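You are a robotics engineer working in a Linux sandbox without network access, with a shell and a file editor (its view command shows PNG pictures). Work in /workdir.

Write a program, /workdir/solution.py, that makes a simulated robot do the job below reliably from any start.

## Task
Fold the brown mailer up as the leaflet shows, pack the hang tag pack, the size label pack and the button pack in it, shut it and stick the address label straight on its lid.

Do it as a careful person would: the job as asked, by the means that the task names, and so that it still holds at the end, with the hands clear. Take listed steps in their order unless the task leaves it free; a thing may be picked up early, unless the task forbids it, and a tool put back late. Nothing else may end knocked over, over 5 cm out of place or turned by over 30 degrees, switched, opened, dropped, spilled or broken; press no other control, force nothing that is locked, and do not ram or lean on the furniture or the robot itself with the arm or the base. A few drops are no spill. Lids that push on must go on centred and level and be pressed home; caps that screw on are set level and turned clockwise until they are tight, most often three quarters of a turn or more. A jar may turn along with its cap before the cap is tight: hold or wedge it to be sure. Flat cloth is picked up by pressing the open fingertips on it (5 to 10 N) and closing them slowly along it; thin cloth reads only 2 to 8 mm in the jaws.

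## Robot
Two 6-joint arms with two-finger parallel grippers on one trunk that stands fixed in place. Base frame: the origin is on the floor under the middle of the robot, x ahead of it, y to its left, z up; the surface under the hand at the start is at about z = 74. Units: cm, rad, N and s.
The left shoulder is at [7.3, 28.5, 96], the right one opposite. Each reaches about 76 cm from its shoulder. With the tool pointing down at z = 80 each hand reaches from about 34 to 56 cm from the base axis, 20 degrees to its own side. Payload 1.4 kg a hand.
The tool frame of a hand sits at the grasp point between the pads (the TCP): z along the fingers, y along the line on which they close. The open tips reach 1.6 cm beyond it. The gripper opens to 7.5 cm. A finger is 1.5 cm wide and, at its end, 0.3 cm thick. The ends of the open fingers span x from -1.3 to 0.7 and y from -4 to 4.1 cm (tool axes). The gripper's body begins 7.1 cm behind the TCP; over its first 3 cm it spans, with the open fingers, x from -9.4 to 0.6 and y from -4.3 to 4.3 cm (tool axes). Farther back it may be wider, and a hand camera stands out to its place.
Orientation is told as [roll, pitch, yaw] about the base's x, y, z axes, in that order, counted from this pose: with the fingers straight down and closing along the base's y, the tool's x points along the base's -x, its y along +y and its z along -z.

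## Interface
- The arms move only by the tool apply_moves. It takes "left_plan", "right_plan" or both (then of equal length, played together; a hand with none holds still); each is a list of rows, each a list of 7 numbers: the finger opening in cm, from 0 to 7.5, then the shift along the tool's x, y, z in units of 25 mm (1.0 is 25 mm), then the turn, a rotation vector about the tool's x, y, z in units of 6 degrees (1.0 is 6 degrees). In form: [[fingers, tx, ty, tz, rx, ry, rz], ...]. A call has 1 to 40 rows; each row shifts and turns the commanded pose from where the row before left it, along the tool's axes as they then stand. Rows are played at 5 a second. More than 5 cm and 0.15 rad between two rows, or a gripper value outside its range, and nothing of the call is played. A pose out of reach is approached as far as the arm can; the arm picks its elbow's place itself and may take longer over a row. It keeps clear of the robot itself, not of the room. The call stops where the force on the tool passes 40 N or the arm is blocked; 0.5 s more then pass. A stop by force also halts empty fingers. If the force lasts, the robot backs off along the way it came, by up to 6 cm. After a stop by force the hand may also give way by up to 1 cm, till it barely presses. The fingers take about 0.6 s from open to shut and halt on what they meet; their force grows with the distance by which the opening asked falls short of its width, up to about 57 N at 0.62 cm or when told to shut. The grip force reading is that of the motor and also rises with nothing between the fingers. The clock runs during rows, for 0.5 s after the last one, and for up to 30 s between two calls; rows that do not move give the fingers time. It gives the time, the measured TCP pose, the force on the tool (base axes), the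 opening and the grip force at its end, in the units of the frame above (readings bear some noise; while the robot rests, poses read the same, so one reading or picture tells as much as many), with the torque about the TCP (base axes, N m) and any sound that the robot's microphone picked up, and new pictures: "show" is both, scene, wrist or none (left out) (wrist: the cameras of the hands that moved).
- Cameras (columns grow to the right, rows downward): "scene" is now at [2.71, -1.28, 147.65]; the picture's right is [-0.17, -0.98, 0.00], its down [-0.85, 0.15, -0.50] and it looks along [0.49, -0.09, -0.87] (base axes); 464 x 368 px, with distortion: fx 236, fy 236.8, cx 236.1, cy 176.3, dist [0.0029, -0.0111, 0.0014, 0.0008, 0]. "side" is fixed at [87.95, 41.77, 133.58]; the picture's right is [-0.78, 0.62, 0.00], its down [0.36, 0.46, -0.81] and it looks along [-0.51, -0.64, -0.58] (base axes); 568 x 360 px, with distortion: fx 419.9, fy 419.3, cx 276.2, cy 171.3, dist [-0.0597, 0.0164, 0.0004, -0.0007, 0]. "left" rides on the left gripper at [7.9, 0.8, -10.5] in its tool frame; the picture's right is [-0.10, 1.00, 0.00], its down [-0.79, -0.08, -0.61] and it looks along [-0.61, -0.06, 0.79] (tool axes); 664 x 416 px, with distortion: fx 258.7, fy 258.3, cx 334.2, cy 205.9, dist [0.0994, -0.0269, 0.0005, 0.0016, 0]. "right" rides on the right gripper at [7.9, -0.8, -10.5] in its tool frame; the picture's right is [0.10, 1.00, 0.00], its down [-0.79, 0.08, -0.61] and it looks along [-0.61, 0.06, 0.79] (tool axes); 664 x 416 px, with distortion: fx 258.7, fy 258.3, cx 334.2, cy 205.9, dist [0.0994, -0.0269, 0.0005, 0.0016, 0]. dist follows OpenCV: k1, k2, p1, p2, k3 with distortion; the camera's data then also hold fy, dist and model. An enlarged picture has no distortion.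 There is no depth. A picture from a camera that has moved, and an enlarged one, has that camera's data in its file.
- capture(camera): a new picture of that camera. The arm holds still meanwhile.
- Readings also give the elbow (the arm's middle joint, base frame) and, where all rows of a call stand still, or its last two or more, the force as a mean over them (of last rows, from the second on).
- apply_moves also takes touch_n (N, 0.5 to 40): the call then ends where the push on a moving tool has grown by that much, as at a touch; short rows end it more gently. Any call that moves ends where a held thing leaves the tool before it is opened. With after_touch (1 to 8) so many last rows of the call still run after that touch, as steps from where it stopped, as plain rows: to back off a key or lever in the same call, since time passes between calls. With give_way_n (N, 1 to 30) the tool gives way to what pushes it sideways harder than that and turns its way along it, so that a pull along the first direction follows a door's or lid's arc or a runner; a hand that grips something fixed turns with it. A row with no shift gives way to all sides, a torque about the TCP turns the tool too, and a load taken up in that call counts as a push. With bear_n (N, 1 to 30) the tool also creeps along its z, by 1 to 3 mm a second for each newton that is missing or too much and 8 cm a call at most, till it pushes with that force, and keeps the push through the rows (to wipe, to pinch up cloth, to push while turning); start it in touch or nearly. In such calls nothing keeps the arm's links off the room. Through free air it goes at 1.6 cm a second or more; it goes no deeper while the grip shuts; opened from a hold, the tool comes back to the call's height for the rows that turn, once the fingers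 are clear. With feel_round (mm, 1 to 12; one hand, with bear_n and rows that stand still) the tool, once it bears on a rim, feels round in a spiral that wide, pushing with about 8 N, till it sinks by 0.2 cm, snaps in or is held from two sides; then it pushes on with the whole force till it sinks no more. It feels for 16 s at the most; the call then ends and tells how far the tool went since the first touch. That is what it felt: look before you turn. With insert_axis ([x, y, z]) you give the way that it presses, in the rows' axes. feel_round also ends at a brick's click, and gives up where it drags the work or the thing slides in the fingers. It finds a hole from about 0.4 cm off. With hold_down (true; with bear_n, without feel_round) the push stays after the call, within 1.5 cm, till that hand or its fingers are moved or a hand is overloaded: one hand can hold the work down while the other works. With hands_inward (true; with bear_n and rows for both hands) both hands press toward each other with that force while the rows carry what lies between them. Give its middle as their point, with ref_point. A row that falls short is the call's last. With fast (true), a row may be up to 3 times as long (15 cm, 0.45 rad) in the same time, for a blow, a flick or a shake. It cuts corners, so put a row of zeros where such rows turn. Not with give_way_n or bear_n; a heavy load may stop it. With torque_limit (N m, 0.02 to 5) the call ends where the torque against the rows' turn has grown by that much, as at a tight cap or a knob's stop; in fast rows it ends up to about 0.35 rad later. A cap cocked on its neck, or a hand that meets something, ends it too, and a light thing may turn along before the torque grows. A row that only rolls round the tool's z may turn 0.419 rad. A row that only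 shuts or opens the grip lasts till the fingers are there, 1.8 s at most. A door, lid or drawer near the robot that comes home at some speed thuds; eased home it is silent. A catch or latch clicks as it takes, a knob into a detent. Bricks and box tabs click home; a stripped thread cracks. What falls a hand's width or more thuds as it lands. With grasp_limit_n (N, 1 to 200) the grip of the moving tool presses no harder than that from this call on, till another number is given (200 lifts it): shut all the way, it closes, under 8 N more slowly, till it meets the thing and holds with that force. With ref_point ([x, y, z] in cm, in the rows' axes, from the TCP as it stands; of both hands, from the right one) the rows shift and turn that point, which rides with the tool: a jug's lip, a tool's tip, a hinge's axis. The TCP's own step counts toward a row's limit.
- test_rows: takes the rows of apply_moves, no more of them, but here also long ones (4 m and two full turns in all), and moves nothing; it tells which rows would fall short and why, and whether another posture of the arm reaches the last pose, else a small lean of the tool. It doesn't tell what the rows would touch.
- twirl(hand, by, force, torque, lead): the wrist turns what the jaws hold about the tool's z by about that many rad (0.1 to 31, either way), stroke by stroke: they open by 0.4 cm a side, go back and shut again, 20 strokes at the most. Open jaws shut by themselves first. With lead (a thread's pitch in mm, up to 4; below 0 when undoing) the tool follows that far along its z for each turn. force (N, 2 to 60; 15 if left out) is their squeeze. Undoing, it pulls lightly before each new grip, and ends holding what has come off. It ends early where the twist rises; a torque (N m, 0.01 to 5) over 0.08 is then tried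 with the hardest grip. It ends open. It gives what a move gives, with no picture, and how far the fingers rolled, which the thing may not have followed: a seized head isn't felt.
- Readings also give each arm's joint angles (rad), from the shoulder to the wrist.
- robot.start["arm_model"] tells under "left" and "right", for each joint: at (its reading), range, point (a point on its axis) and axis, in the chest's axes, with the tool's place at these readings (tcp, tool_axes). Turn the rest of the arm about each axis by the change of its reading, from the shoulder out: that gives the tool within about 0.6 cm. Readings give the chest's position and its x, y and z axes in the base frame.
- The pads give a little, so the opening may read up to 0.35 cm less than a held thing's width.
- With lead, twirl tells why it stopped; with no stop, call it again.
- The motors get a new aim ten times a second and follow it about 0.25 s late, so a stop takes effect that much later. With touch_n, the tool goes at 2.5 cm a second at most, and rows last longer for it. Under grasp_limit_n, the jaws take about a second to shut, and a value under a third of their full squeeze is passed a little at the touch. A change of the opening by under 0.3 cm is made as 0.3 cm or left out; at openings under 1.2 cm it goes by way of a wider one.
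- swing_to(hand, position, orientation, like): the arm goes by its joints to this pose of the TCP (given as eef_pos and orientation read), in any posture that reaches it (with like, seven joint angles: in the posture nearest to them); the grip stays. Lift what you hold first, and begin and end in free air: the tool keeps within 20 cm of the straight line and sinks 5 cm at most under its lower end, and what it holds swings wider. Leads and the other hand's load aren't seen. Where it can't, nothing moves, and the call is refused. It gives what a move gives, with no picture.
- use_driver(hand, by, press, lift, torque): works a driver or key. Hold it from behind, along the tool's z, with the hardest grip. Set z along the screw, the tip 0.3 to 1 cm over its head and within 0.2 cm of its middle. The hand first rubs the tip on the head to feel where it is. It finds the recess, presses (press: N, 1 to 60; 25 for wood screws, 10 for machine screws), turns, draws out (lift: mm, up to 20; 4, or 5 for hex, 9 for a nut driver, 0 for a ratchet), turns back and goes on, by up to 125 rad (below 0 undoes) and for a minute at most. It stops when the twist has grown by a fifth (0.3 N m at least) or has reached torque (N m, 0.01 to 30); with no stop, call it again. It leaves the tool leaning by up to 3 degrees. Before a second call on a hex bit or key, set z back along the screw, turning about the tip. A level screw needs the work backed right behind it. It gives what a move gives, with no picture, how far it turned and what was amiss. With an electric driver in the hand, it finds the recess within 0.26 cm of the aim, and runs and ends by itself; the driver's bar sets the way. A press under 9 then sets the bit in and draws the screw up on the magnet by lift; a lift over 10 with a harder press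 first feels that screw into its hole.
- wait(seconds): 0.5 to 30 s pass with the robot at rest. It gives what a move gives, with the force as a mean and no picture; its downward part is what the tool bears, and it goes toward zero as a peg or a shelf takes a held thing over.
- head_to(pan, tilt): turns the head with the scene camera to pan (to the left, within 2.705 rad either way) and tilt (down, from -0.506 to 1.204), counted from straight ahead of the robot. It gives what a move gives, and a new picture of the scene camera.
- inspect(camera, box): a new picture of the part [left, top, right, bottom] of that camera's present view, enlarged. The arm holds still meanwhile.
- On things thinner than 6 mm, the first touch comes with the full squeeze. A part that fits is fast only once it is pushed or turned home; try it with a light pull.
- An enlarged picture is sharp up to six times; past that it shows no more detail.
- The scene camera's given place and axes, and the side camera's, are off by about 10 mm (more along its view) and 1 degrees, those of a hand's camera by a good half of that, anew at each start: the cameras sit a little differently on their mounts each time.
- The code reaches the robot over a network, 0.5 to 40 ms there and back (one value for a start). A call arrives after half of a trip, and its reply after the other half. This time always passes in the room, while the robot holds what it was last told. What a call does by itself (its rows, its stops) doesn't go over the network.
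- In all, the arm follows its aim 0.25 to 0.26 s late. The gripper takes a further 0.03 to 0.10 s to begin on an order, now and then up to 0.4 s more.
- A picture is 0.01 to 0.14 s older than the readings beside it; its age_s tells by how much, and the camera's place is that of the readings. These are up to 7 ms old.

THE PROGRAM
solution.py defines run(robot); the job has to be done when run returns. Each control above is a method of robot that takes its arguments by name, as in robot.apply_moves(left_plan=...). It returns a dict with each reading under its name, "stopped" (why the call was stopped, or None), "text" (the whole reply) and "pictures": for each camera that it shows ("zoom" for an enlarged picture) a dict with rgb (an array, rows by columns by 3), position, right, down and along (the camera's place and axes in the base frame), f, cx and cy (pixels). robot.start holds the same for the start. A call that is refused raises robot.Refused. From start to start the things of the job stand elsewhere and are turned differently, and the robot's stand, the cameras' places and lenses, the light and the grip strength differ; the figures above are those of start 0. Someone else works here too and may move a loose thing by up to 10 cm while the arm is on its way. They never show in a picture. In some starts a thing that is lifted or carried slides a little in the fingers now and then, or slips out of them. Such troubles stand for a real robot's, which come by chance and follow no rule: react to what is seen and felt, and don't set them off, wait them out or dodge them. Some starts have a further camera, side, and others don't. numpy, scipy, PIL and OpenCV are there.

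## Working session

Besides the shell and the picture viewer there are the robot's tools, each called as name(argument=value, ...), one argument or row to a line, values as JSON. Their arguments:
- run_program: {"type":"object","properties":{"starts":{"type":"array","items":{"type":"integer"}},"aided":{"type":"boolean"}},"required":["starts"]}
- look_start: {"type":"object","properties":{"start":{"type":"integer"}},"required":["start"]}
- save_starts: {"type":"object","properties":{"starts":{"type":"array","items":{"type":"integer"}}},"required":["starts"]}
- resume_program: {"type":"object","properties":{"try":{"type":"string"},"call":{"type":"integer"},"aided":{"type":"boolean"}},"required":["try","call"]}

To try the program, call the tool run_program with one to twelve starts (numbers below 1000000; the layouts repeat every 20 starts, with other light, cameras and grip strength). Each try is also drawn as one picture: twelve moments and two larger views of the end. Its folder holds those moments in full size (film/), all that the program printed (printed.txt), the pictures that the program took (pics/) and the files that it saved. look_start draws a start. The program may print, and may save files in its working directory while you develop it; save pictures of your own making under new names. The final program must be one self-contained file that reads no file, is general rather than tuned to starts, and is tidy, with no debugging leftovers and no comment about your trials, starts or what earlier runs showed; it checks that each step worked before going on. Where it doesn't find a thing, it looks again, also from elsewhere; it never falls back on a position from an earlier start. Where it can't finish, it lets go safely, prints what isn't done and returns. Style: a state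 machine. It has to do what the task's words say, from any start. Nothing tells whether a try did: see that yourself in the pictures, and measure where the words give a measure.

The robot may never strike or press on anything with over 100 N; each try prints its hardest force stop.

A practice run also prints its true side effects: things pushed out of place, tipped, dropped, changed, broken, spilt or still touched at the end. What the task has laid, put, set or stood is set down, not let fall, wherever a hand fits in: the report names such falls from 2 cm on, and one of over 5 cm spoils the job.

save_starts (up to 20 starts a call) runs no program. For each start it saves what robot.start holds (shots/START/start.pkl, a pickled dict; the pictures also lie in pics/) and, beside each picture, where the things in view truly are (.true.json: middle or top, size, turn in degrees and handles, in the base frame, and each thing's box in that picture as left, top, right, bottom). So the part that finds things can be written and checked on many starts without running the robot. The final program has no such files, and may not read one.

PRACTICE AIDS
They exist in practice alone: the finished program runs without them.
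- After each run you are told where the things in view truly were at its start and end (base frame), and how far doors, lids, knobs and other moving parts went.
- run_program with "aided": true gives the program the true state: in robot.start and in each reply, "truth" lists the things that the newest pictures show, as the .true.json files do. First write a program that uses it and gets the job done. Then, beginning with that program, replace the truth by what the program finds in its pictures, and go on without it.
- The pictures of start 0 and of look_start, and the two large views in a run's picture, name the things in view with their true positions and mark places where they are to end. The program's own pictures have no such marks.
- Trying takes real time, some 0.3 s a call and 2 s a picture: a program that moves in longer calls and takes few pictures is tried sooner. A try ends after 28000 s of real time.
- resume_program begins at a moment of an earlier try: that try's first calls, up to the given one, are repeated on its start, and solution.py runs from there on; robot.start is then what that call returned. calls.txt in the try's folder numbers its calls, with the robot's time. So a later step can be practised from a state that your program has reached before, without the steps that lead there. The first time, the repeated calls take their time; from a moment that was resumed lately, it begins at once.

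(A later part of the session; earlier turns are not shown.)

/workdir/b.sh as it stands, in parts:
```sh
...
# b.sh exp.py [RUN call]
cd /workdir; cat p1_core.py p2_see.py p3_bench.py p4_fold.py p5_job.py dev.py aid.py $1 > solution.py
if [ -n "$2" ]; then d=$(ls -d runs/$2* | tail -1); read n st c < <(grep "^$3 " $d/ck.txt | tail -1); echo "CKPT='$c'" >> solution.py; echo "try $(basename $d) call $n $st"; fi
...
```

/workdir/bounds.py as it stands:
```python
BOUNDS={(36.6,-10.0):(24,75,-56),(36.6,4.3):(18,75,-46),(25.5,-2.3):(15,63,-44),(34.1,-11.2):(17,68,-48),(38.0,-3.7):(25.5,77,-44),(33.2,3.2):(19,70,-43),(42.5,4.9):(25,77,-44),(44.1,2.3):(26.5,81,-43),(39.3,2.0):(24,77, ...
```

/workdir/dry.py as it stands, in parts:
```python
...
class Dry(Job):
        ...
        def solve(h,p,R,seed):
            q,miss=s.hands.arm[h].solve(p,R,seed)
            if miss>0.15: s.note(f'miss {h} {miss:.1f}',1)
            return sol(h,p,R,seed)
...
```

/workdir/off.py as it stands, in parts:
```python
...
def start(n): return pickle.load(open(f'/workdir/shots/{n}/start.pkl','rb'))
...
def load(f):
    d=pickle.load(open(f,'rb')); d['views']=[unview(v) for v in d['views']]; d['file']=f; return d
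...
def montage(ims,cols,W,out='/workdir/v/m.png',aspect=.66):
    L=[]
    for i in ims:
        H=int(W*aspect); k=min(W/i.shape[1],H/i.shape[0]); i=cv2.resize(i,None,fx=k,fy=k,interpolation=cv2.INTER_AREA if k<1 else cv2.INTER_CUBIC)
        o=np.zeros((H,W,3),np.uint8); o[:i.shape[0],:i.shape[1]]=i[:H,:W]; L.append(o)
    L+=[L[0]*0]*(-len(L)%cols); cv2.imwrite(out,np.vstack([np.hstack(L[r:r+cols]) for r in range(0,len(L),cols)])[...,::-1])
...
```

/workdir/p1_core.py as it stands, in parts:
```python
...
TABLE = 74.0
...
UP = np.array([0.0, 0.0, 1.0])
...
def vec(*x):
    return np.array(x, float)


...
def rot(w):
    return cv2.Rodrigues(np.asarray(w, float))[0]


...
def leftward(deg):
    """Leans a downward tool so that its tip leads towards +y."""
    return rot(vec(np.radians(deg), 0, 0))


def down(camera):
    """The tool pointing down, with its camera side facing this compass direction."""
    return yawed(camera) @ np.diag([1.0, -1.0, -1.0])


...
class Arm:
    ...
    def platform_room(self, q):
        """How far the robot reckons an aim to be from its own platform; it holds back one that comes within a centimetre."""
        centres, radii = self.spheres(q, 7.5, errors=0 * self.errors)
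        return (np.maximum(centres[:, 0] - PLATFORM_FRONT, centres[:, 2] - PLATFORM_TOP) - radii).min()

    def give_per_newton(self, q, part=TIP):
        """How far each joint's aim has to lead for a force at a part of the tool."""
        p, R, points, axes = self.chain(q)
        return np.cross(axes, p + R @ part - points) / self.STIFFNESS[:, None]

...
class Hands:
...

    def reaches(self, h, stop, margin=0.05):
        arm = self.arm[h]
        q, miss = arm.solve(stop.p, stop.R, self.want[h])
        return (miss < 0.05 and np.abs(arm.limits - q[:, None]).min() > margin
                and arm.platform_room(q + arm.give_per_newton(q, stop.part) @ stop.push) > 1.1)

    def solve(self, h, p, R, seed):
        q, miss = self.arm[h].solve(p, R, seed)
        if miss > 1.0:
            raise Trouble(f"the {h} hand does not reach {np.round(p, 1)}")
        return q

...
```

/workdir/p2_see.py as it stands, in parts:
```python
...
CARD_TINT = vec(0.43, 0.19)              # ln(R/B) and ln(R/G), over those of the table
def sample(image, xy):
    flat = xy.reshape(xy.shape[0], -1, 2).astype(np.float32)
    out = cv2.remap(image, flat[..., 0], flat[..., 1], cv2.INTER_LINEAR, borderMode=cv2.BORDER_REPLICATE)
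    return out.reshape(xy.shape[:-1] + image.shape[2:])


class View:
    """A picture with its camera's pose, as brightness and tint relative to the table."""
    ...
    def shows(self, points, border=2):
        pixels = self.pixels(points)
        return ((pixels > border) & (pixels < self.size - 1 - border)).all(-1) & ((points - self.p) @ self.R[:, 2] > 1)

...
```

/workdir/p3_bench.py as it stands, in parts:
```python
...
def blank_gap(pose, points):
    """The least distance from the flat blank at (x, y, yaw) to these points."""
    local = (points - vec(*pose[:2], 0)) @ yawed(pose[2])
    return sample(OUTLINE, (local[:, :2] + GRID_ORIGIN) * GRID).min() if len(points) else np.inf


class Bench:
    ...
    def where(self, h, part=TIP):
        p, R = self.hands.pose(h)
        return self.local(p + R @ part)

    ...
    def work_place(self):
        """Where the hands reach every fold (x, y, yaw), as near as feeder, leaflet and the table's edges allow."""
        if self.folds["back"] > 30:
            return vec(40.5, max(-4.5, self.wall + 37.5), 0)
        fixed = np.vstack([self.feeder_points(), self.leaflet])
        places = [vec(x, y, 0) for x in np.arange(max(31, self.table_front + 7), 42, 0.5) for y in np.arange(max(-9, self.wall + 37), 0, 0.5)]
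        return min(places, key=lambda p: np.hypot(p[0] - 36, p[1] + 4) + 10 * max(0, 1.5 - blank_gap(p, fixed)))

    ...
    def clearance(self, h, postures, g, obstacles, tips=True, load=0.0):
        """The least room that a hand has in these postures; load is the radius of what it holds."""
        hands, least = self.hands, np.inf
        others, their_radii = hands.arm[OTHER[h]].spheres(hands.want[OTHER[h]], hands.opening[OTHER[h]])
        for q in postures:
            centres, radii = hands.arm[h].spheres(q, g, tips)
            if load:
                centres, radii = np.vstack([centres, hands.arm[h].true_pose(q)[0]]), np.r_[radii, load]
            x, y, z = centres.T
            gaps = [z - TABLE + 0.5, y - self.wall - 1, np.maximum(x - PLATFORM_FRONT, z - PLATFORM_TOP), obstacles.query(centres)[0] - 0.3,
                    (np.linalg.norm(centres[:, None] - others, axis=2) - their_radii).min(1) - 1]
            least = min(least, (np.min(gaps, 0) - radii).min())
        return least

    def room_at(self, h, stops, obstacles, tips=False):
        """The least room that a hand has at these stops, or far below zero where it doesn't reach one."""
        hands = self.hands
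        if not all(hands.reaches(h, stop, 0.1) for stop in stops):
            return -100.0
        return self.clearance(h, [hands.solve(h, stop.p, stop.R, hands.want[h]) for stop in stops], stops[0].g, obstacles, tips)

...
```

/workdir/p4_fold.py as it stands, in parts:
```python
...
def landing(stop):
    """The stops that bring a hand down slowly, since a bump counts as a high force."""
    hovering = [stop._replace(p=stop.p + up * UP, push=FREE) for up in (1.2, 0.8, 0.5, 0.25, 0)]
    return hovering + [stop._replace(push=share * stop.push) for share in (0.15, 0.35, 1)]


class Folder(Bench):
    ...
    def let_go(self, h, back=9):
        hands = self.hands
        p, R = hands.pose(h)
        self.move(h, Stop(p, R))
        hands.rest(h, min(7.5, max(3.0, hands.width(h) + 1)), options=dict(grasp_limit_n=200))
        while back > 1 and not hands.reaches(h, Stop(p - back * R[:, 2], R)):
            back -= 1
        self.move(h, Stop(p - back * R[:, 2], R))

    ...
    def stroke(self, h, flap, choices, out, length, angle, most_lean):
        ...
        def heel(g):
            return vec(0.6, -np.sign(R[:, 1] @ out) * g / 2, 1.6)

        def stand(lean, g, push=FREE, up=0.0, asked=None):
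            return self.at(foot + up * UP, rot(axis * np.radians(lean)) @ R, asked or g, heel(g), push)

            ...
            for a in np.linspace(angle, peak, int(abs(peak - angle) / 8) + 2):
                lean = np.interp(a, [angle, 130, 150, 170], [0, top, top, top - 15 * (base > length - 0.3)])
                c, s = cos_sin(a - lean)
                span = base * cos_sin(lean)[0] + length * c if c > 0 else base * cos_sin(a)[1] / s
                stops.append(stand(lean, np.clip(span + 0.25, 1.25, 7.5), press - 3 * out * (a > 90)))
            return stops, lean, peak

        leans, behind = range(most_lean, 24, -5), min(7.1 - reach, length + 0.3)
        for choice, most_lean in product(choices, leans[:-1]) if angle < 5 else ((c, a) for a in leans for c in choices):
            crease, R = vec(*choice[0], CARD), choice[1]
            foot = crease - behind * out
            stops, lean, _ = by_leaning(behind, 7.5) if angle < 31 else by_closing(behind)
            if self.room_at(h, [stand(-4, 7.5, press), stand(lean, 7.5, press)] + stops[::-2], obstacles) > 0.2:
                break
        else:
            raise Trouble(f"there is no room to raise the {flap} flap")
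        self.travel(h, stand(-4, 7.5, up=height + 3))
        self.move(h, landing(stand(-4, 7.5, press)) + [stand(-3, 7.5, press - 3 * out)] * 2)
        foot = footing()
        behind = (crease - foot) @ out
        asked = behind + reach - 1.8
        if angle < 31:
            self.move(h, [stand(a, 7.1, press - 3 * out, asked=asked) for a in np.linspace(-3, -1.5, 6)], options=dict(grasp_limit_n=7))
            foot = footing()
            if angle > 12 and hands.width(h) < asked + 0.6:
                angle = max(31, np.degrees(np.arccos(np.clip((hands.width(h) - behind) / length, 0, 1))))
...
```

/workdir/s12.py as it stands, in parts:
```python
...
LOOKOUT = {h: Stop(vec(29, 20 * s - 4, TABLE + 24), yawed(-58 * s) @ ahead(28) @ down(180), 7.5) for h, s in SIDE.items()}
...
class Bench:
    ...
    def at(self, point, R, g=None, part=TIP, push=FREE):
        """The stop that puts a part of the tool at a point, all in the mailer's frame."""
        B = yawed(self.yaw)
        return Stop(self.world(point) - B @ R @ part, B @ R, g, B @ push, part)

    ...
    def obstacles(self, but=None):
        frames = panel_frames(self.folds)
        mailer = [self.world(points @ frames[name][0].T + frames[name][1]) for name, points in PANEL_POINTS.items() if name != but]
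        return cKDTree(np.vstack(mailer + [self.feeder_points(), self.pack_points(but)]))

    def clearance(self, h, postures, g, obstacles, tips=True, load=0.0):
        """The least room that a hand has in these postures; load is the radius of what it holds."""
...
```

View /workdir/v/m.png

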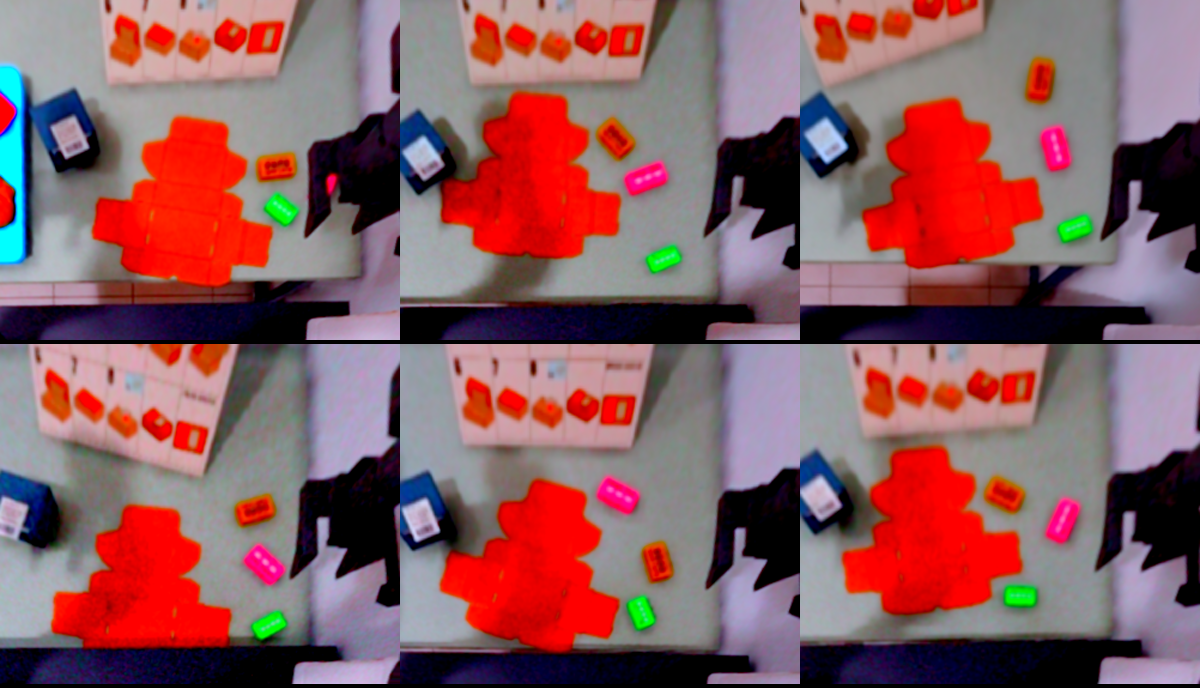

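```bash
cd /workdir && cat > t1.py <<'E'
import sys; sys.argv=['x']
exec(open('dry.py').read())
j=Dry(2); j.folds.update({'left inner':35,'right inner':35,'left back ear':85,'right back ear':85}); j.yaw=0
H=j.hands; H.want['left']=H.solve('left',*LOOKOUT['left'][:2],H.want['left']); H.want['right']=H.solve('right',*LOOKOUT['right'][:2],H.want['right']); j.packs={}
out=vec(-1,0,0); axis=np.cross(out,UP); h='right'
for x in (32,33,34,36):
  j.centre=vec(x,-4,74); ob=j.obstacles(but='front')
  for skew in (4,12,25):
    for v in (-3.5,3.5):
        R=leftward(skew)@down(270); heel=lambda g: vec(0.6,-np.sign(R[:,1]@out)*g/2,1.6); L=[]
        for lean,push in ((-4,0),(-3,3),(10,2),(20,2),(30,0),(40,0),(50,0)):
            st=j.at(vec(-4.75,v,.3),rot(axis*np.radians(lean))@R,7.5,heel(7.5),-13*UP-push*out); a=H.arm[h]; q,m=a.solve(st.p,st.R,H.want[h])
            L.append('%5.1f/%4.1f%s'%(a.platform_room(q+a.give_per_newton(q,st.part)@st.push),j.clearance(h,[q],7.5,ob,False),' ' if m<.05 and np.abs(a.limits-q[:,None]).min()>.1 else 'X'))
        print(x,'%2d %4.1f'%(skew,v),*L)
E
python3 t1.py
```

```text
32  4 -3.5  -0.8/ 0.8    0.5/ 0.9    2.6/ 2.7    4.7/ 2.5    5.3/ 2.1    6.8/ 1.6    8.0/ 0.9X
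32  4  3.5  -0.8/ 0.8    0.6/ 0.8    2.6/ 2.2    4.6/ 2.5    5.2/ 2.1    6.5/ 1.6    9.0/-0.1X
32 12 -3.5  -1.2/ 0.7    0.2/ 0.9    2.5/ 2.8    4.6/ 2.9    5.1/ 2.5    6.7/ 1.9    8.0/ 1.3 
32 12  3.5  -1.0/ 0.7    0.4/ 0.9    2.5/ 2.8    4.4/ 2.9    5.0/ 2.5    6.4/ 1.9    7.7/ 1.0X
32 25 -3.5  -1.7/ 0.6   -0.2/ 0.8    1.9/ 2.8    4.2/ 3.4    4.7/ 2.9    6.3/ 2.2    7.7/ 1.5 
32 25  3.5  -1.5/ 0.6   -0.0/ 0.8    1.9/ 2.8    4.0/ 3.3    4.5/ 2.8    6.0/ 2.1    7.3/ 0.4 
33  4 -3.5   0.1/ 1.8    1.4/ 1.9    3.6/ 2.9    5.7/ 2.5    6.3/ 2.1    7.7/ 1.6    9.0/ 0.9X
33  4  3.5   0.2/ 0.9    1.6/ 0.9    3.6/ 2.3    5.6/ 2.5    6.1/ 2.1    7.5/ 1.6    9.4/-0.3X
33 12 -3.5  -0.3/ 1.7    1.2/ 1.9    3.4/ 3.3    5.5/ 2.9    6.1/ 2.5    7.6/ 1.9    9.0/ 1.3 
33 12  3.5  -0.1/ 1.7    1.3/ 1.9    3.4/ 3.3    5.4/ 2.9    5.9/ 2.5    7.4/ 1.9    8.7/ 1.0X
33 25 -3.5  -0.8/ 1.6    0.8/ 1.8    2.9/ 3.7    5.2/ 3.4    5.7/ 2.9    7.3/ 2.2    8.7/ 1.5 
33 25  3.5  -0.6/ 1.6    0.9/ 1.8    2.9/ 3.7    5.0/ 3.3    5.5/ 2.8    7.0/ 2.1    8.3/ 0.4 
34  4 -3.5   1.0/ 2.8    2.4/ 2.9    4.6/ 2.9    6.7/ 2.5    7.2/ 2.1    8.7/ 1.6   10.4/ 0.5X
34  4  3.5   1.1/ 1.1    2.5/ 1.1    4.6/ 2.5    6.6/ 2.5    7.1/ 2.1    8.5/ 1.6X   7.3/-1.4X
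34 12 -3.5   0.7/ 2.7    2.1/ 2.9    4.4/ 3.3    6.5/ 2.9    7.1/ 2.5    8.6/ 1.9    9.9/ 1.3X
34 12  3.5   0.8/ 2.7    2.3/ 2.9    4.4/ 3.3    6.4/ 2.9    6.9/ 2.5    8.4/ 1.9   10.1/ 0.8X
34 25 -3.5   0.1/ 2.6    1.7/ 2.8    3.9/ 3.7    6.1/ 3.4    6.7/ 2.9    8.3/ 2.2    9.6/ 1.5 
34 25  3.5   0.3/ 2.6    1.9/ 2.8    3.9/ 3.7    6.0/ 3.3    6.4/ 2.8    8.0/ 2.1    9.3/ 0.4 
36  4 -3.5   2.9/ 3.2    4.3/ 3.1    6.5/ 2.9    8.6/ 2.5    9.2/ 2.1   10.6/ 1.6   12.5/-0.2X
36  4  3.5   3.0/ 2.0    4.5/ 2.2    6.5/ 2.9    8.5/ 2.5    9.1/ 2.1   10.6/ 1.5X   7.8/-1.7X
36 12 -3.5   2.5/ 3.6    4.1/ 3.6    6.3/ 3.3    8.5/ 2.9    9.0/ 2.5   10.5/ 1.9   12.1/ 1.0X
36 12  3.5   2.7/ 3.6    4.2/ 3.6    6.3/ 3.3    8.4/ 2.9    8.9/ 2.5   10.3/ 1.9    8.5/-0.8X
36 25 -3.5   1.9/ 4.0    3.6/ 4.0    5.8/ 3.7    8.1/ 3.4    8.6/ 2.9   10.2/ 2.2   11.6/ 1.5 
36 25  3.5   2.1/ 4.0    3.7/ 4.0    5.8/ 3.7    7.9/ 3.3    8.4/ 2.8    9.9/ 2.1   11.3/ 0.4 
```

```bash
cd /workdir && python3 - <<'E'
s=open('p1_core.py').read()
a=s.index('    def reaches(self'); b=s.index('    def solve(self, h, p')
s=s[:a]+'''    def leeway(self, h, stop, margin=0.05):
        """How much nearer to the platform a stop might be; far below zero if the joints, less a margin, do not reach it."""
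        arm = self.arm[h]
        q, miss = arm.solve(stop.p, stop.R, self.want[h])
        if miss > 0.05 or np.abs(arm.limits - q[:, None]).min() < margin:
            return -100.0
        return arm.platform_room(q + arm.give_per_newton(q, stop.part) @ stop.push) - 1

    def reaches(self, h, stop, margin=0.05):
        return self.leeway(h, stop, margin) > 0

'''+s[b:]
open('p1_core.py','w').write(s)
s=open('p3_bench.py').read()
s=s.replace("""        hands = self.hands
        if not all(hands.reaches(h, stop, 0.1) for stop in stops):
            return -100.0
        return self.clearance(h, [hands.solve(h, stop.p, stop.R, hands.want[h]) for stop in stops], stops[0].g, obstacles, tips)
""","""        hands, least = self.hands, np.inf
        for stop in stops:
            if (least := min(least, hands.leeway(h, stop, 0.1))) < -3:
                return least
        return min(least, self.clearance(h, [hands.solve(h, stop.p, stop.R, hands.want[h]) for stop in stops], stops[0].g, obstacles, tips))
""")
s=s.replace("10 * max(0, 1.5 - blank_gap(p, fixed))","10 * max(0, 1.2 - blank_gap(p, fixed))")
open('p3_bench.py','w').write(s)
s=open('p4_fold.py').read()
s=s.replace("""        for choice, most_lean in product(choices, leans[:-1]) if angle < 5 else ((c, a) for a in leans for c in choices):
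""","""        plans = list(product(choices, leans[:-1])) if angle < 5 else [(choice, lean) for lean in leans for choice in choices]
        for needed, (choice, most_lean) in product((0.2, -1), plans):
""")
s=s.replace("if self.room_at(h, [stand(-4, 7.5, press), stand(lean, 7.5, press)] + stops[::-2], obstacles) > 0.2:","if self.room_at(h, [stand(lean, 7.5, press), stand(-4, 7.5, press - 3 * out)] + stops[::-2], obstacles) > needed:")
s=s.replace("landing(stand(-4, 7.5, press)) + [","landing(stand(-4, 7.5, press - 3 * out)) + [")
open('p4_fold.py','w').write(s)
E
cat >> p2_see.py <<'E'


def top_view(view, xs, ys, z):
    """Brightness over the table's and tint on a level grid; what is not in the picture is black."""
    spots = np.stack(np.meshgrid(xs, ys, [z], indexing="ij"), -1)[:, :, 0]
    pixels, shown = view.pixels(spots), view.shows(spots)
    light, tint = sample(view.light, pixels), sample(view.tint, pixels)
    plain = light[shown & (np.abs(tint) < 0.08).all(-1)]
    return np.where(shown, light - (np.percentile(plain, 70) if len(plain) else 5), -3), tint * shown[..., None]


def table_bounds(view):
    """The table's front edge, the wall at its right edge, and points where the leaflet stands: the table is greener than all three."""
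    xs, ys = np.arange(10, 95, 0.5), np.arange(30, -70, -0.5)
    light, tint = top_view(view, xs, ys, TABLE)
    tint = cv2.blur(tint.astype(np.float32), (3, 3))
    plain = (light > -0.9) & (abs(tint[..., 0] - 0.05) < 0.17) & (abs(tint[..., 1]) < 0.14)
    table = plain * np.clip((tint[..., 0] / 4 - tint[..., 1] + 0.018) / 0.01, -1, 1)
    wall = ys[table[(xs > 32) & (xs < 75)].sum(0).cumsum().argmax()]
    front = xs[(table - (light < -1.2))[:, (ys > wall + 3) & (ys < 25)].sum(1)[::-1].cumsum()[::-1].argmax()]
    card = np.linalg.norm(tint - CARD_TINT, axis=-1) < 0.15
    backs = xs[(cv2.blur(table + 0.1 * card, (5, 1)) * (xs > 45)[:, None]).cumsum(0).argmax(0)]
    backs = cv2.medianBlur(backs.astype(np.float32)[None], 5)[0]
    return front, wall, np.c_[backs, ys, 0 * ys][(ys > wall + 5) & (ys < 15)]
E
cat > t2.py <<'E'
from off import *
from bounds import BOUNDS
F=sorted(glob.glob('runs/09[1357]_start*/d*_over.pkl')); ims=[]; seen=set()
V=[(f.split('/')[1],load(f)['views'][0]) for f in F]+[(str(n),View(start(n)['pictures']['scene'])) for n in range(20)]
for name,v in V:
    n=int(name.split('start')[-1]); T={}
    for f in glob.glob(f'shots/{n}/pics/*.true.json'): T.update({t['name']:t for t in json.load(open(f))['things']})
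    fr,w,lf=table_bounds(v); m=lf[(lf[:,1]>-12)&(lf[:,1]<4),0]
    print(name,fr,w,m.min(),BOUNDS[tuple(T['brown mailer']['centre'][:2])],end=' | ')
    if 'start' in name and n in seen: continue
    seen.add(n)
    g=np.mgrid[95:10:-0.5,35:-70:-0.5,74:75].transpose(1,2,3,0)[:,:,0]; im=sample(v.rgb,v.pixels(g)).copy()
    for x,y,_ in lf: im[int((95-x)*2),int((35-y)*2)]=(255,0,0)
    im[min(169,int((95-fr)*2))]=(0,0,255); im[:,int((35-w)*2)]=(0,160,0); ims.append(im)
montage(ims,7,200,aspect=.82)
E
python3 t2.py
```

```text
091_start11 24.0 -66.0 75.0 (25, 78, -43) | 091_start9 21.0 -60.5 74.0 (21, 74, -42) | 093_start12 19.0 -65.0 78.5 (20, 74, -45) | 093_start9 20.5 -61.0 73.0 (21, 74, -42) | 095_start0 24.5 -62.0 77.5 (24, 75, -56) | 095_start12 19.0 -65.5 75.5 (20, 74, -45) | 095_start14 28.5 -63.5 83.0 (29.5, 85, -44) | 095_start2 19.5 -63.0 63.5 (15, 63, -44) | 095_start9 20.5 -60.5 73.0 (21, 74, -42) | 097_start0 24.5 -61.0 75.5 (24, 75, -56) | 097_start12 19.0 -63.5 75.5 (20, 74, -45) | 097_start14 28.5 -64.0 83.0 (29.5, 85, -44) | 097_start2 19.5 -69.5 64.0 (15, 63, -44) | 097_start5 18.5 -64.5 69.5 (19, 70, -43) | 097_start9 21.0 -69.5 73.0 (21, 74, -42) | 0 24.0 -62.5 10.0 (24, 75, -56) | Traceback (most recent call last):
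  File "/workdir/t2.py", line 13, in <module>
    for x,y,_ in lf: im[int((95-x)*2),int((35-y)*2)]=(255,0,0)
                     ~~^^^^^^^^^^^^^^^^^^^^^^^^^^^^^
IndexError: index 170 is out of bounds for axis 0 with size 170
```

View /workdir/v/m.png

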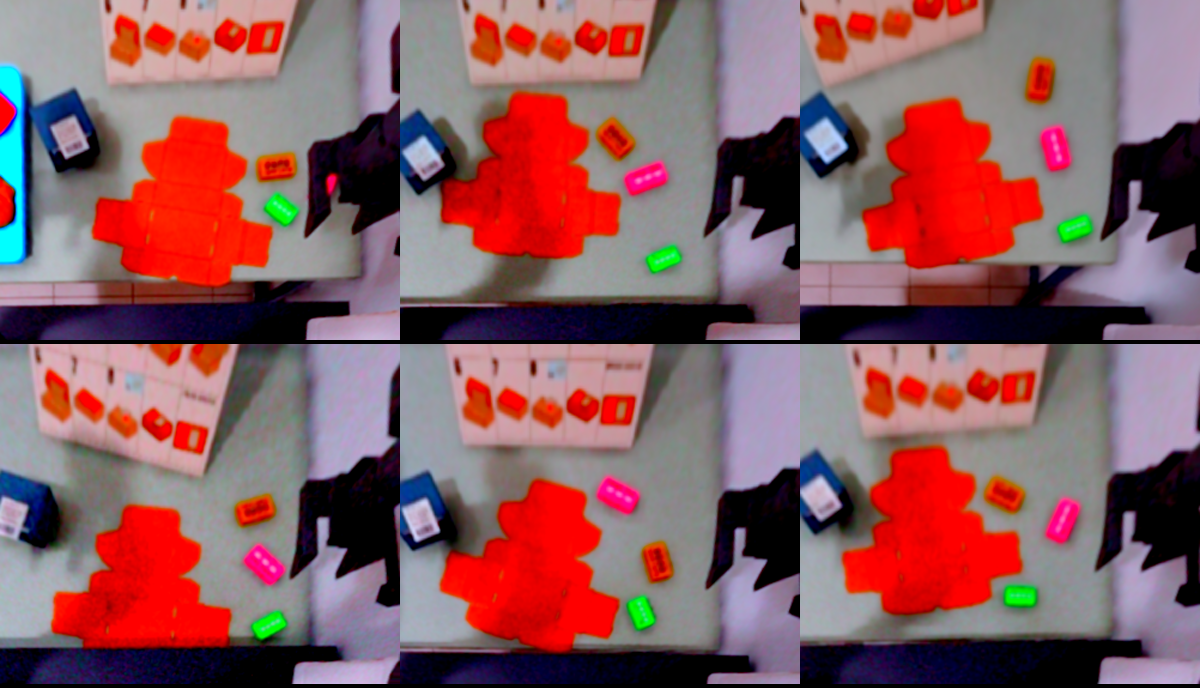

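```bash
cd /workdir && python3 - <<'E'
from off import *
np.set_printoptions(precision=0,suppress=True,linewidth=200)
ys=np.arange(-30,-66,-2.5); print(ys)
for f in sorted(glob.glob('runs/097_start*/d*_over.pkl')):
    v=load(f)['views'][0]; L,T=top_view(v,np.arange(32,78,.5),ys,TABLE); ok=(L>-.9)&(abs(T).max(-1)<.2)
    print(f.split('/')[1]); 
    for A in (T[...,0],T[...,1]): print('  ',np.array([np.median(A[ok[:,j],j]) for j in range(len(ys))])*1000)
E
```

```text
[-30. -32. -35. -38. -40. -42. -45. -48. -50. -52. -55. -58. -60. -62. -65.]
097_start0
   [  3.   4.  -1.  -1.  -1.  -2.  -3.  -2.   0.   1.  -3. -14. -15.  -8.  -8.]
   [-0.  1. -1. -4. -1. -0.  0. -1.  0.  0. 10. 14. 11. 19. 15.]
097_start12
   [  0.   0.  -2.  -3.  -2.   5. -11. -13. -15. -17. -15. -14. -14. -15. -14.]
   [-0.  1. -1. -2. -0.  1. 10. 11. 10.  9. 11. 11. 14. 13. 16.]
097_start14
   [ -0.  -1.  -3.  -3.  -4.   0. -12. -17. -16. -17. -13. -13.  -9. -11. -17.]
   [-0. -1. -1. -1. -2. -0. 10. 11. 11. 12. 12. 13. 15. 15. 13.]
097_start2
   [  4.   1.   1.  -1.   0. -22. -30. -27. -30. -31. -23. -19. -12.  -3.  12.]
   [ 4.  2.  1. -1.  0.  4.  4.  8.  4.  9. 10. 13. 17. 23. 22.]
097_start5
   [  1.   1.  -0.   2.   0.   1.  -8. -25. -28. -29. -30. -27. -27. -22. -25.]
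   [ 0. -0. -0. -1. -1.  1.  7. 10.  9.  8.  9. 11. 13. 11. 11.]
097_start9
   [  1.   0.  -0.  -1.   4.  -2. -22. -21. -21. -21. -19. -17.  -9. -15.  -2.]
   [-0.  1. -1. -1. -1.  6.  9. 10. 11. 13. 11. 14. 16. 15. 14.]
```

```bash
cd /workdir && sed -i 's|np.clip((tint\[..., 0\] / 4 - tint\[..., 1\] + 0.018) / 0.01, -1, 1)|np.clip((0.009 + np.minimum(tint[..., 0] / 2, 0) - tint[..., 1]) / 0.008, -1, 1)|' p2_see.py && sed -i 's/for x,y,_ in lf: im\[int((95-x)\*2)/for x,y,_ in lf: im[min(169,int((95-x)*2))/; s/im\[:,int((35-w)\*2)\]/im[:,min(209,int((35-w)*2))]/; s/print(name,fr,w,m.min(),/print(name[-3:],fr,w,m.min(),/' t2.py && python3 t2.py
```

```text
t11 25.0 -44.0 67.5 (25, 78, -43) | rt9 21.5 -42.5 64.0 (21, 74, -42) | t12 20.5 -44.0 64.0 (20, 74, -45) | rt9 21.5 -42.0 63.0 (21, 74, -42) | rt0 25.5 -54.5 72.5 (24, 75, -56) | t12 20.5 -44.0 64.0 (20, 74, -45) | t14 30.0 -44.0 81.0 (29.5, 85, -44) | rt2 20.0 -42.0 61.5 (15, 63, -44) | rt9 21.5 -42.0 63.5 (21, 74, -42) | rt0 25.5 -54.5 73.0 (24, 75, -56) | t12 20.5 -44.0 64.5 (20, 74, -45) | t14 29.5 -44.0 80.5 (29.5, 85, -44) | rt2 20.0 -42.0 61.5 (15, 63, -44) | rt5 19.5 -44.5 55.5 (19, 70, -43) | rt9 21.5 -42.5 52.5 (21, 74, -42) | 0 94.5 -53.5 10.0 (24, 75, -56) | 1 94.5 -46.5 64.5 (18, 75, -46) | 2 94.5 -42.5 62.0 (15, 63, -44) | Traceback (most recent call last):
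  File "/workdir/t2.py", line 9, in <module>
    print(name[-3:],fr,w,m.min(),BOUNDS[tuple(T['brown mailer']['centre'][:2])],end=' | ')
                         ~~~~~^^
    return umr_minimum(a, axis, None, out, keepdims, initial, where)
ValueError: zero-size array to reduction operation minimum which has no identity
```

View /workdir/v/m.png

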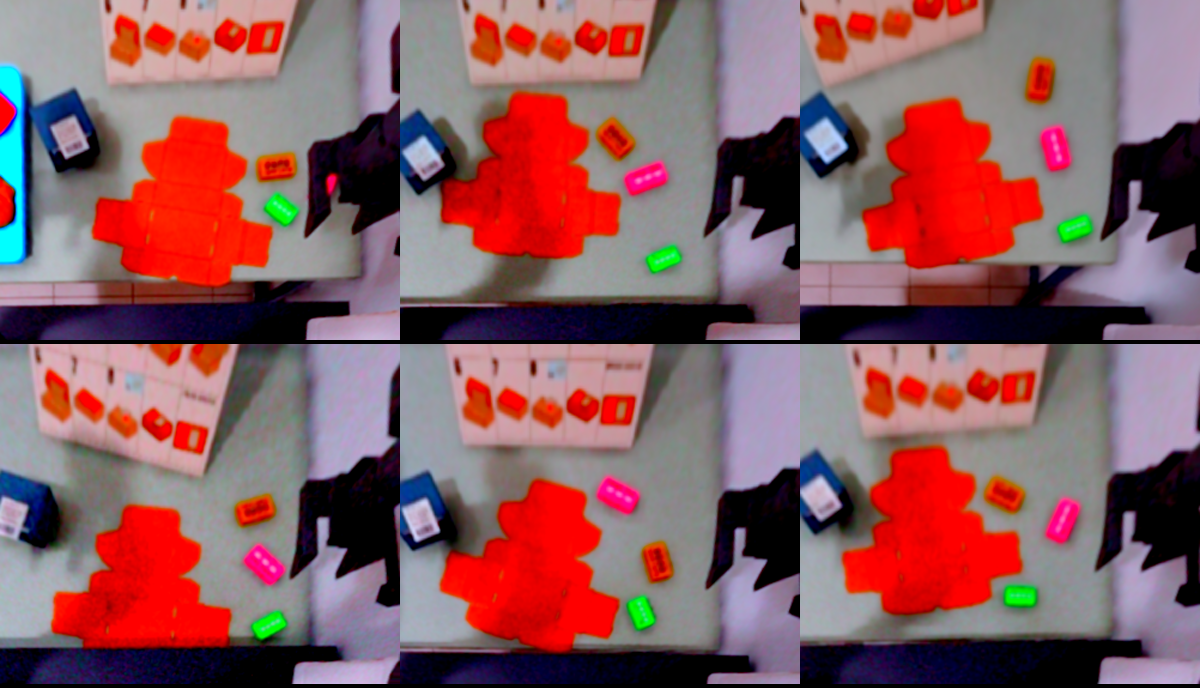

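```bash
cd /workdir && python3 - <<'E'
s=open('p2_see.py').read()
a=s.index('    table = plain * np.clip'); 
s=s[:a]+'''    wall = ys[(plain * np.clip((0.009 + tint[..., 0] / 2 - tint[..., 1]) / 0.008, -1, 1))[(xs > 32) & (xs < 75)].sum(0).cumsum().argmax()]
    table = plain * np.clip((0.02 + tint[..., 0] / 4 - tint[..., 1]) / 0.01, -1, 1)
    front = xs[(table - 0.2 * (light < -1.2))[:, ys > wall + 3].sum(1)[::-1].cumsum()[::-1].argmax()]
    backs = xs[(cv2.blur(table, (5, 1)) - 0.1)[xs > 50].cumsum(0).argmax(0) + (xs <= 50).sum()]
    backs = cv2.medianBlur(backs.astype(np.float32)[None], 5)[0]
    return front, wall, np.c_[backs, ys, 0 * ys][(ys > wall + 5) & (ys < 15)]
'''
s=s.replace("(cv2.blur(table, (5, 1)) - 0.1)[xs > 50]","(cv2.blur(table + 0.2 * ~plain * (light > -1.2), (5, 1)) - 0.1)[xs > 50]")
open('p2_see.py','w').write(s)
E
sed -i 's/m.min(),BOUNDS/m.min(initial=99),BOUNDS/' t2.py; python3 t2.py
```

```text
t11 23.5 -44.0 75.5 (25, 78, -43) | rt9 20.0 -42.5 74.0 (21, 74, -42) | t12 19.0 -44.0 79.0 (20, 74, -45) | rt9 20.0 -42.0 73.5 (21, 74, -42) | rt0 24.5 -54.5 78.0 (24, 75, -56) | t12 19.0 -44.0 79.0 (20, 74, -45) | t14 28.5 -44.0 83.5 (29.5, 85, -44) | rt2 19.0 -42.0 63.5 (15, 63, -44) | rt9 20.0 -42.0 73.5 (21, 74, -42) | rt0 24.5 -54.5 78.0 (24, 75, -56) | t12 19.0 -44.0 75.5 (20, 74, -45) | t14 28.5 -44.0 84.0 (29.5, 85, -44) | rt2 19.0 -42.0 64.5 (15, 63, -44) | rt5 18.5 -44.5 69.5 (19, 70, -43) | rt9 20.0 -42.5 73.5 (21, 74, -42) | 0 23.5 -56.5 50.5 (24, 75, -56) | 1 18.0 -46.5 69.5 (18, 75, -46) | 2 20.0 -42.5 64.0 (15, 63, -44) | 3 18.5 -49.5 50.5 (17, 68, -48) | 4 23.5 -50.5 69.5 (25.5, 77, -44) | 5 18.5 -45.0 71.0 (19, 70, -43) | 6 25.0 -44.0 79.0 (25, 77, -44) | 7 25.5 -43.0 81.0 (26.5, 81, -43) | 8 23.0 -49.0 79.0 (24, 77, -44) | 9 20.5 -41.0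 75.0 (21, 74, -42) | 10 29.0 -44.5 62.5 (29.5, 77, -44) | 11 24.5 -44.0 76.5 (25, 78, -43) | 12 18.5 -43.5 79.0 (20, 74, -45) | 13 19.5 -42.5 67.5 (15, 66, -44) | 14 28.5 -43.5 61.0 (29.5, 85, -44) | 15 18.5 -44.0 50.5 (17, 68, -45) | 16 23.5 -45.5 72.5 (24.5, 70, -45) | 17 20.0 -43.0 68.5 (15, 68, -44) | 18 19.0 -45.0 50.5 (21, 71, -45) | 19 20.5 -44.5 50.5 (21, 71, -45) | 
```

View /workdir/v/m.png

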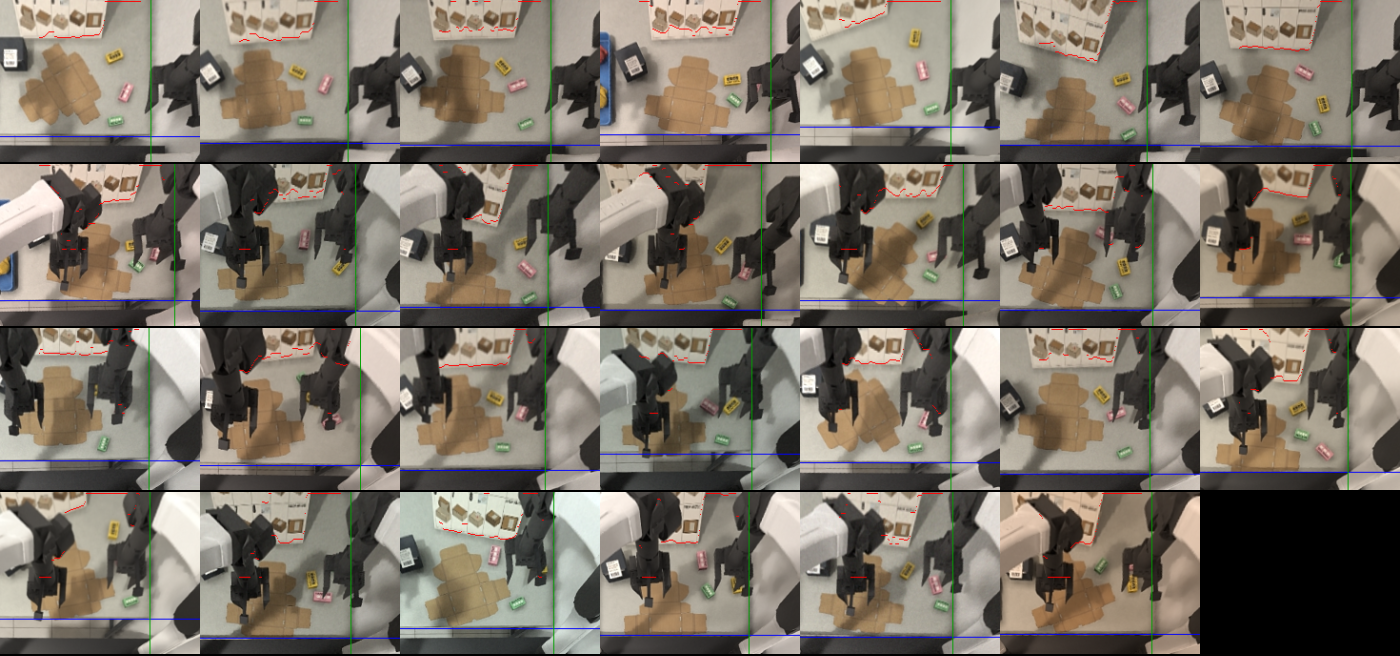

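```bash
cd /workdir && python3 - <<'E'
s=open('p2_see.py').read()
a=s.index('    wall = ys[(plain'); 
s=s[:a]+'''    table = plain * np.clip((0.009 + tint[..., 0] / 2 - tint[..., 1]) / 0.008, -1, 1)
    wall = ys[table[(xs > 32) & (xs < 75)].sum(0).cumsum().argmax()]
    table = plain * np.clip((0.02 + tint[..., 0] / 4 - tint[..., 1]) / 0.01, -1, 1)
    front = xs[(table - 0.2 * (light < -1.2))[:, ys > wall + 3].sum(1)[::-1].cumsum()[::-1].argmax()]
    table = cv2.erode(plain.astype(np.uint8), np.ones((5, 5))) * np.clip((0.017 - tint[..., 1]) / 0.01, -1, 1)
    backs = xs[(cv2.blur(table + 0.02, (7, 1)) * (xs > 50)[:, None]).cumsum(0).argmax(0)]
    backs = cv2.medianBlur(backs.astype(np.float32)[None], 5)[0]
    return front, wall, np.c_[backs, ys, 0 * ys][(ys > wall + 5) & (ys < 15)]
'''
open('p2_see.py','w').write(s)
E
python3 t2.py | tr '|' '\n' | awk '{printf "%s:%s/%s ",$1,$4,$6}'
```

```text
t11:74.0/78, rt9:72.5/74, t12:72.5/74, rt9:70.0/74, rt0:73.5/75, t12:72.5/74, t14:82.0/85, rt2:62.5/63, rt9:70.0/74, rt0:73.5/75, t12:72.5/74, t14:81.5/85, rt2:62.0/63, rt5:68.5/70, rt9:70.0/74, 0:80.0/75, 1:75.0/75, 2:63.0/63, 3:83.0/68, 4:76.5/77, 5:70.0/70, 6:77.0/77, 7:80.0/81, 8:77.5/77, 9:74.0/74, 10:76.5/77, 11:75.0/78, 12:73.5/74, 13:66.0/66, 14:81.0/85, 15:67.5/68, 16:70.5/70, 17:67.0/68, 18:67.0/71, 19:66.0/71, :/ 
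```

```bash
cd /workdir && sed -i 's|return front, wall, np.c_\[backs, ys, 0 \* ys\]|return front, wall, np.c_[backs + 1, ys, 0 * ys]|' p2_see.py && python3 - <<'E'
from off import *
print(Counter(f.split('_')[-1] for f in glob.glob('runs/*/d*.pkl')))
ims=[]
for f in sorted(glob.glob('runs/097_start[09]/d*_pack.pkl'))[:4]+sorted(glob.glob('runs/097_start[59]/d*_hpack.pkl'))[3:8]+sorted(glob.glob('runs/097_start9/d*label.pkl'))[-2:]+glob.glob('runs/097_start9/d*_hang.pkl'):
    ims.append(load(f)['views'][0].rgb)
montage(ims,4,350,aspect=.7)
E
```

```text
Counter({'look.pkl': 280, 'glance.pkl': 74, 'pack.pkl': 45, 'hpack.pkl': 33, 'over.pkl': 17, 'label.pkl': 16, 'hlabel.pkl': 2, 'hlsearch.pkl': 1, 'hsearch.pkl': 1, 'hang.pkl': 1})
```

View /workdir/v/m.png

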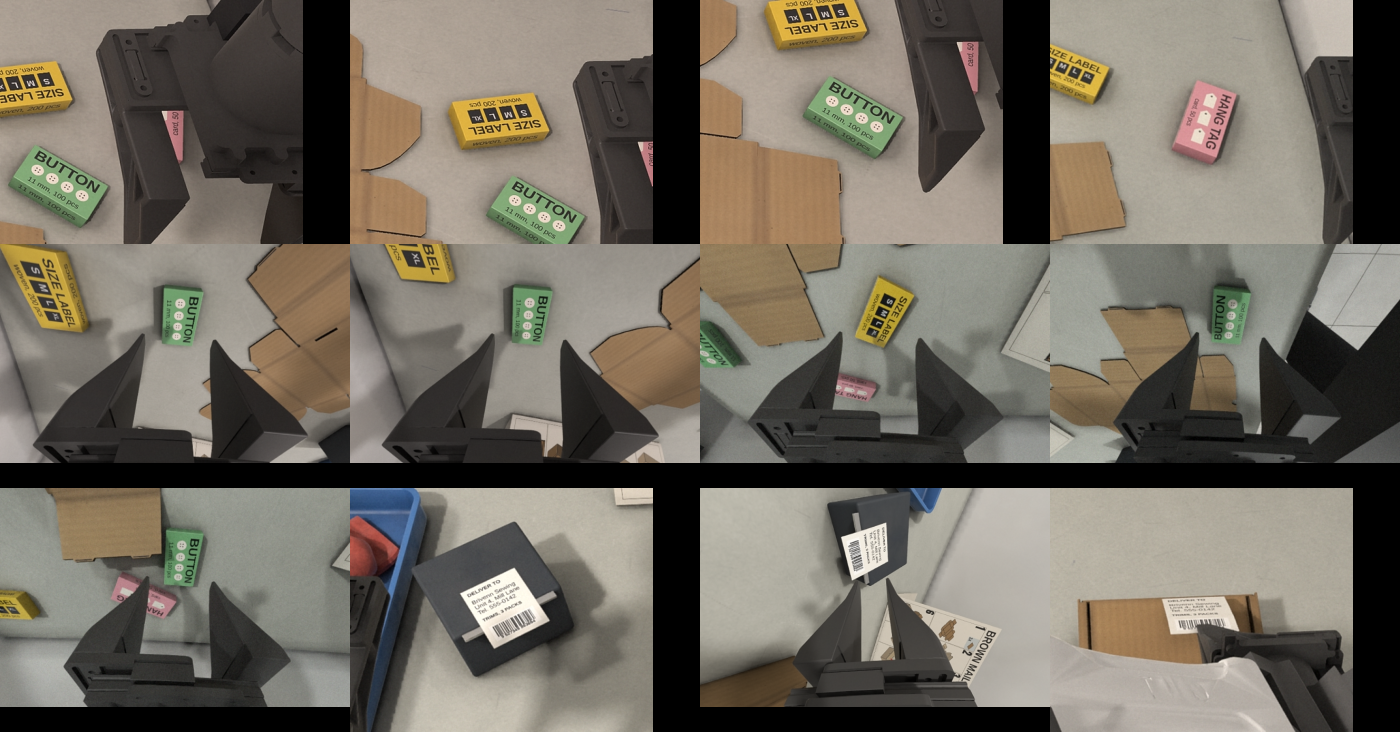

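```bash
cd /workdir && python3 - <<'E'
from off import *
F=sorted(glob.glob('runs/097_start9/d*_look.pkl')); D=[load(f) for f in F]
print([(i,d['state'][:7],d['n']) for i,d in enumerate(D)][24:])
ims=[]
for i in (28,33,35,40):
    ims+=[v.rgb for v in D[i]['views']]
montage(ims,3,480,aspect=.66)
E
```

```text
[(24, 'FRONT_W', 674), (25, 'FRONT_W', 704), (26, 'FRONT_W', 756), (27, 'FRONT_W', 780), (28, 'FRONT_E', 810), (29, 'FRONT_E', 838), (30, 'OUTER_W', 868), (31, 'OUTER_W', 898), (32, 'SIDE_WA', 996), (33, 'SIDE_WA', 1078), (34, 'SIDE_WA', 1156), (35, 'PACKS', 1194), (36, 'PACKS', 1232), (37, 'PACKS', 1270), (38, 'WINGS', 1301), (39, 'WINGS', 1330), (40, 'LID', 1358), (41, 'LID', 1391), (42, 'LABEL', 1446)]
```

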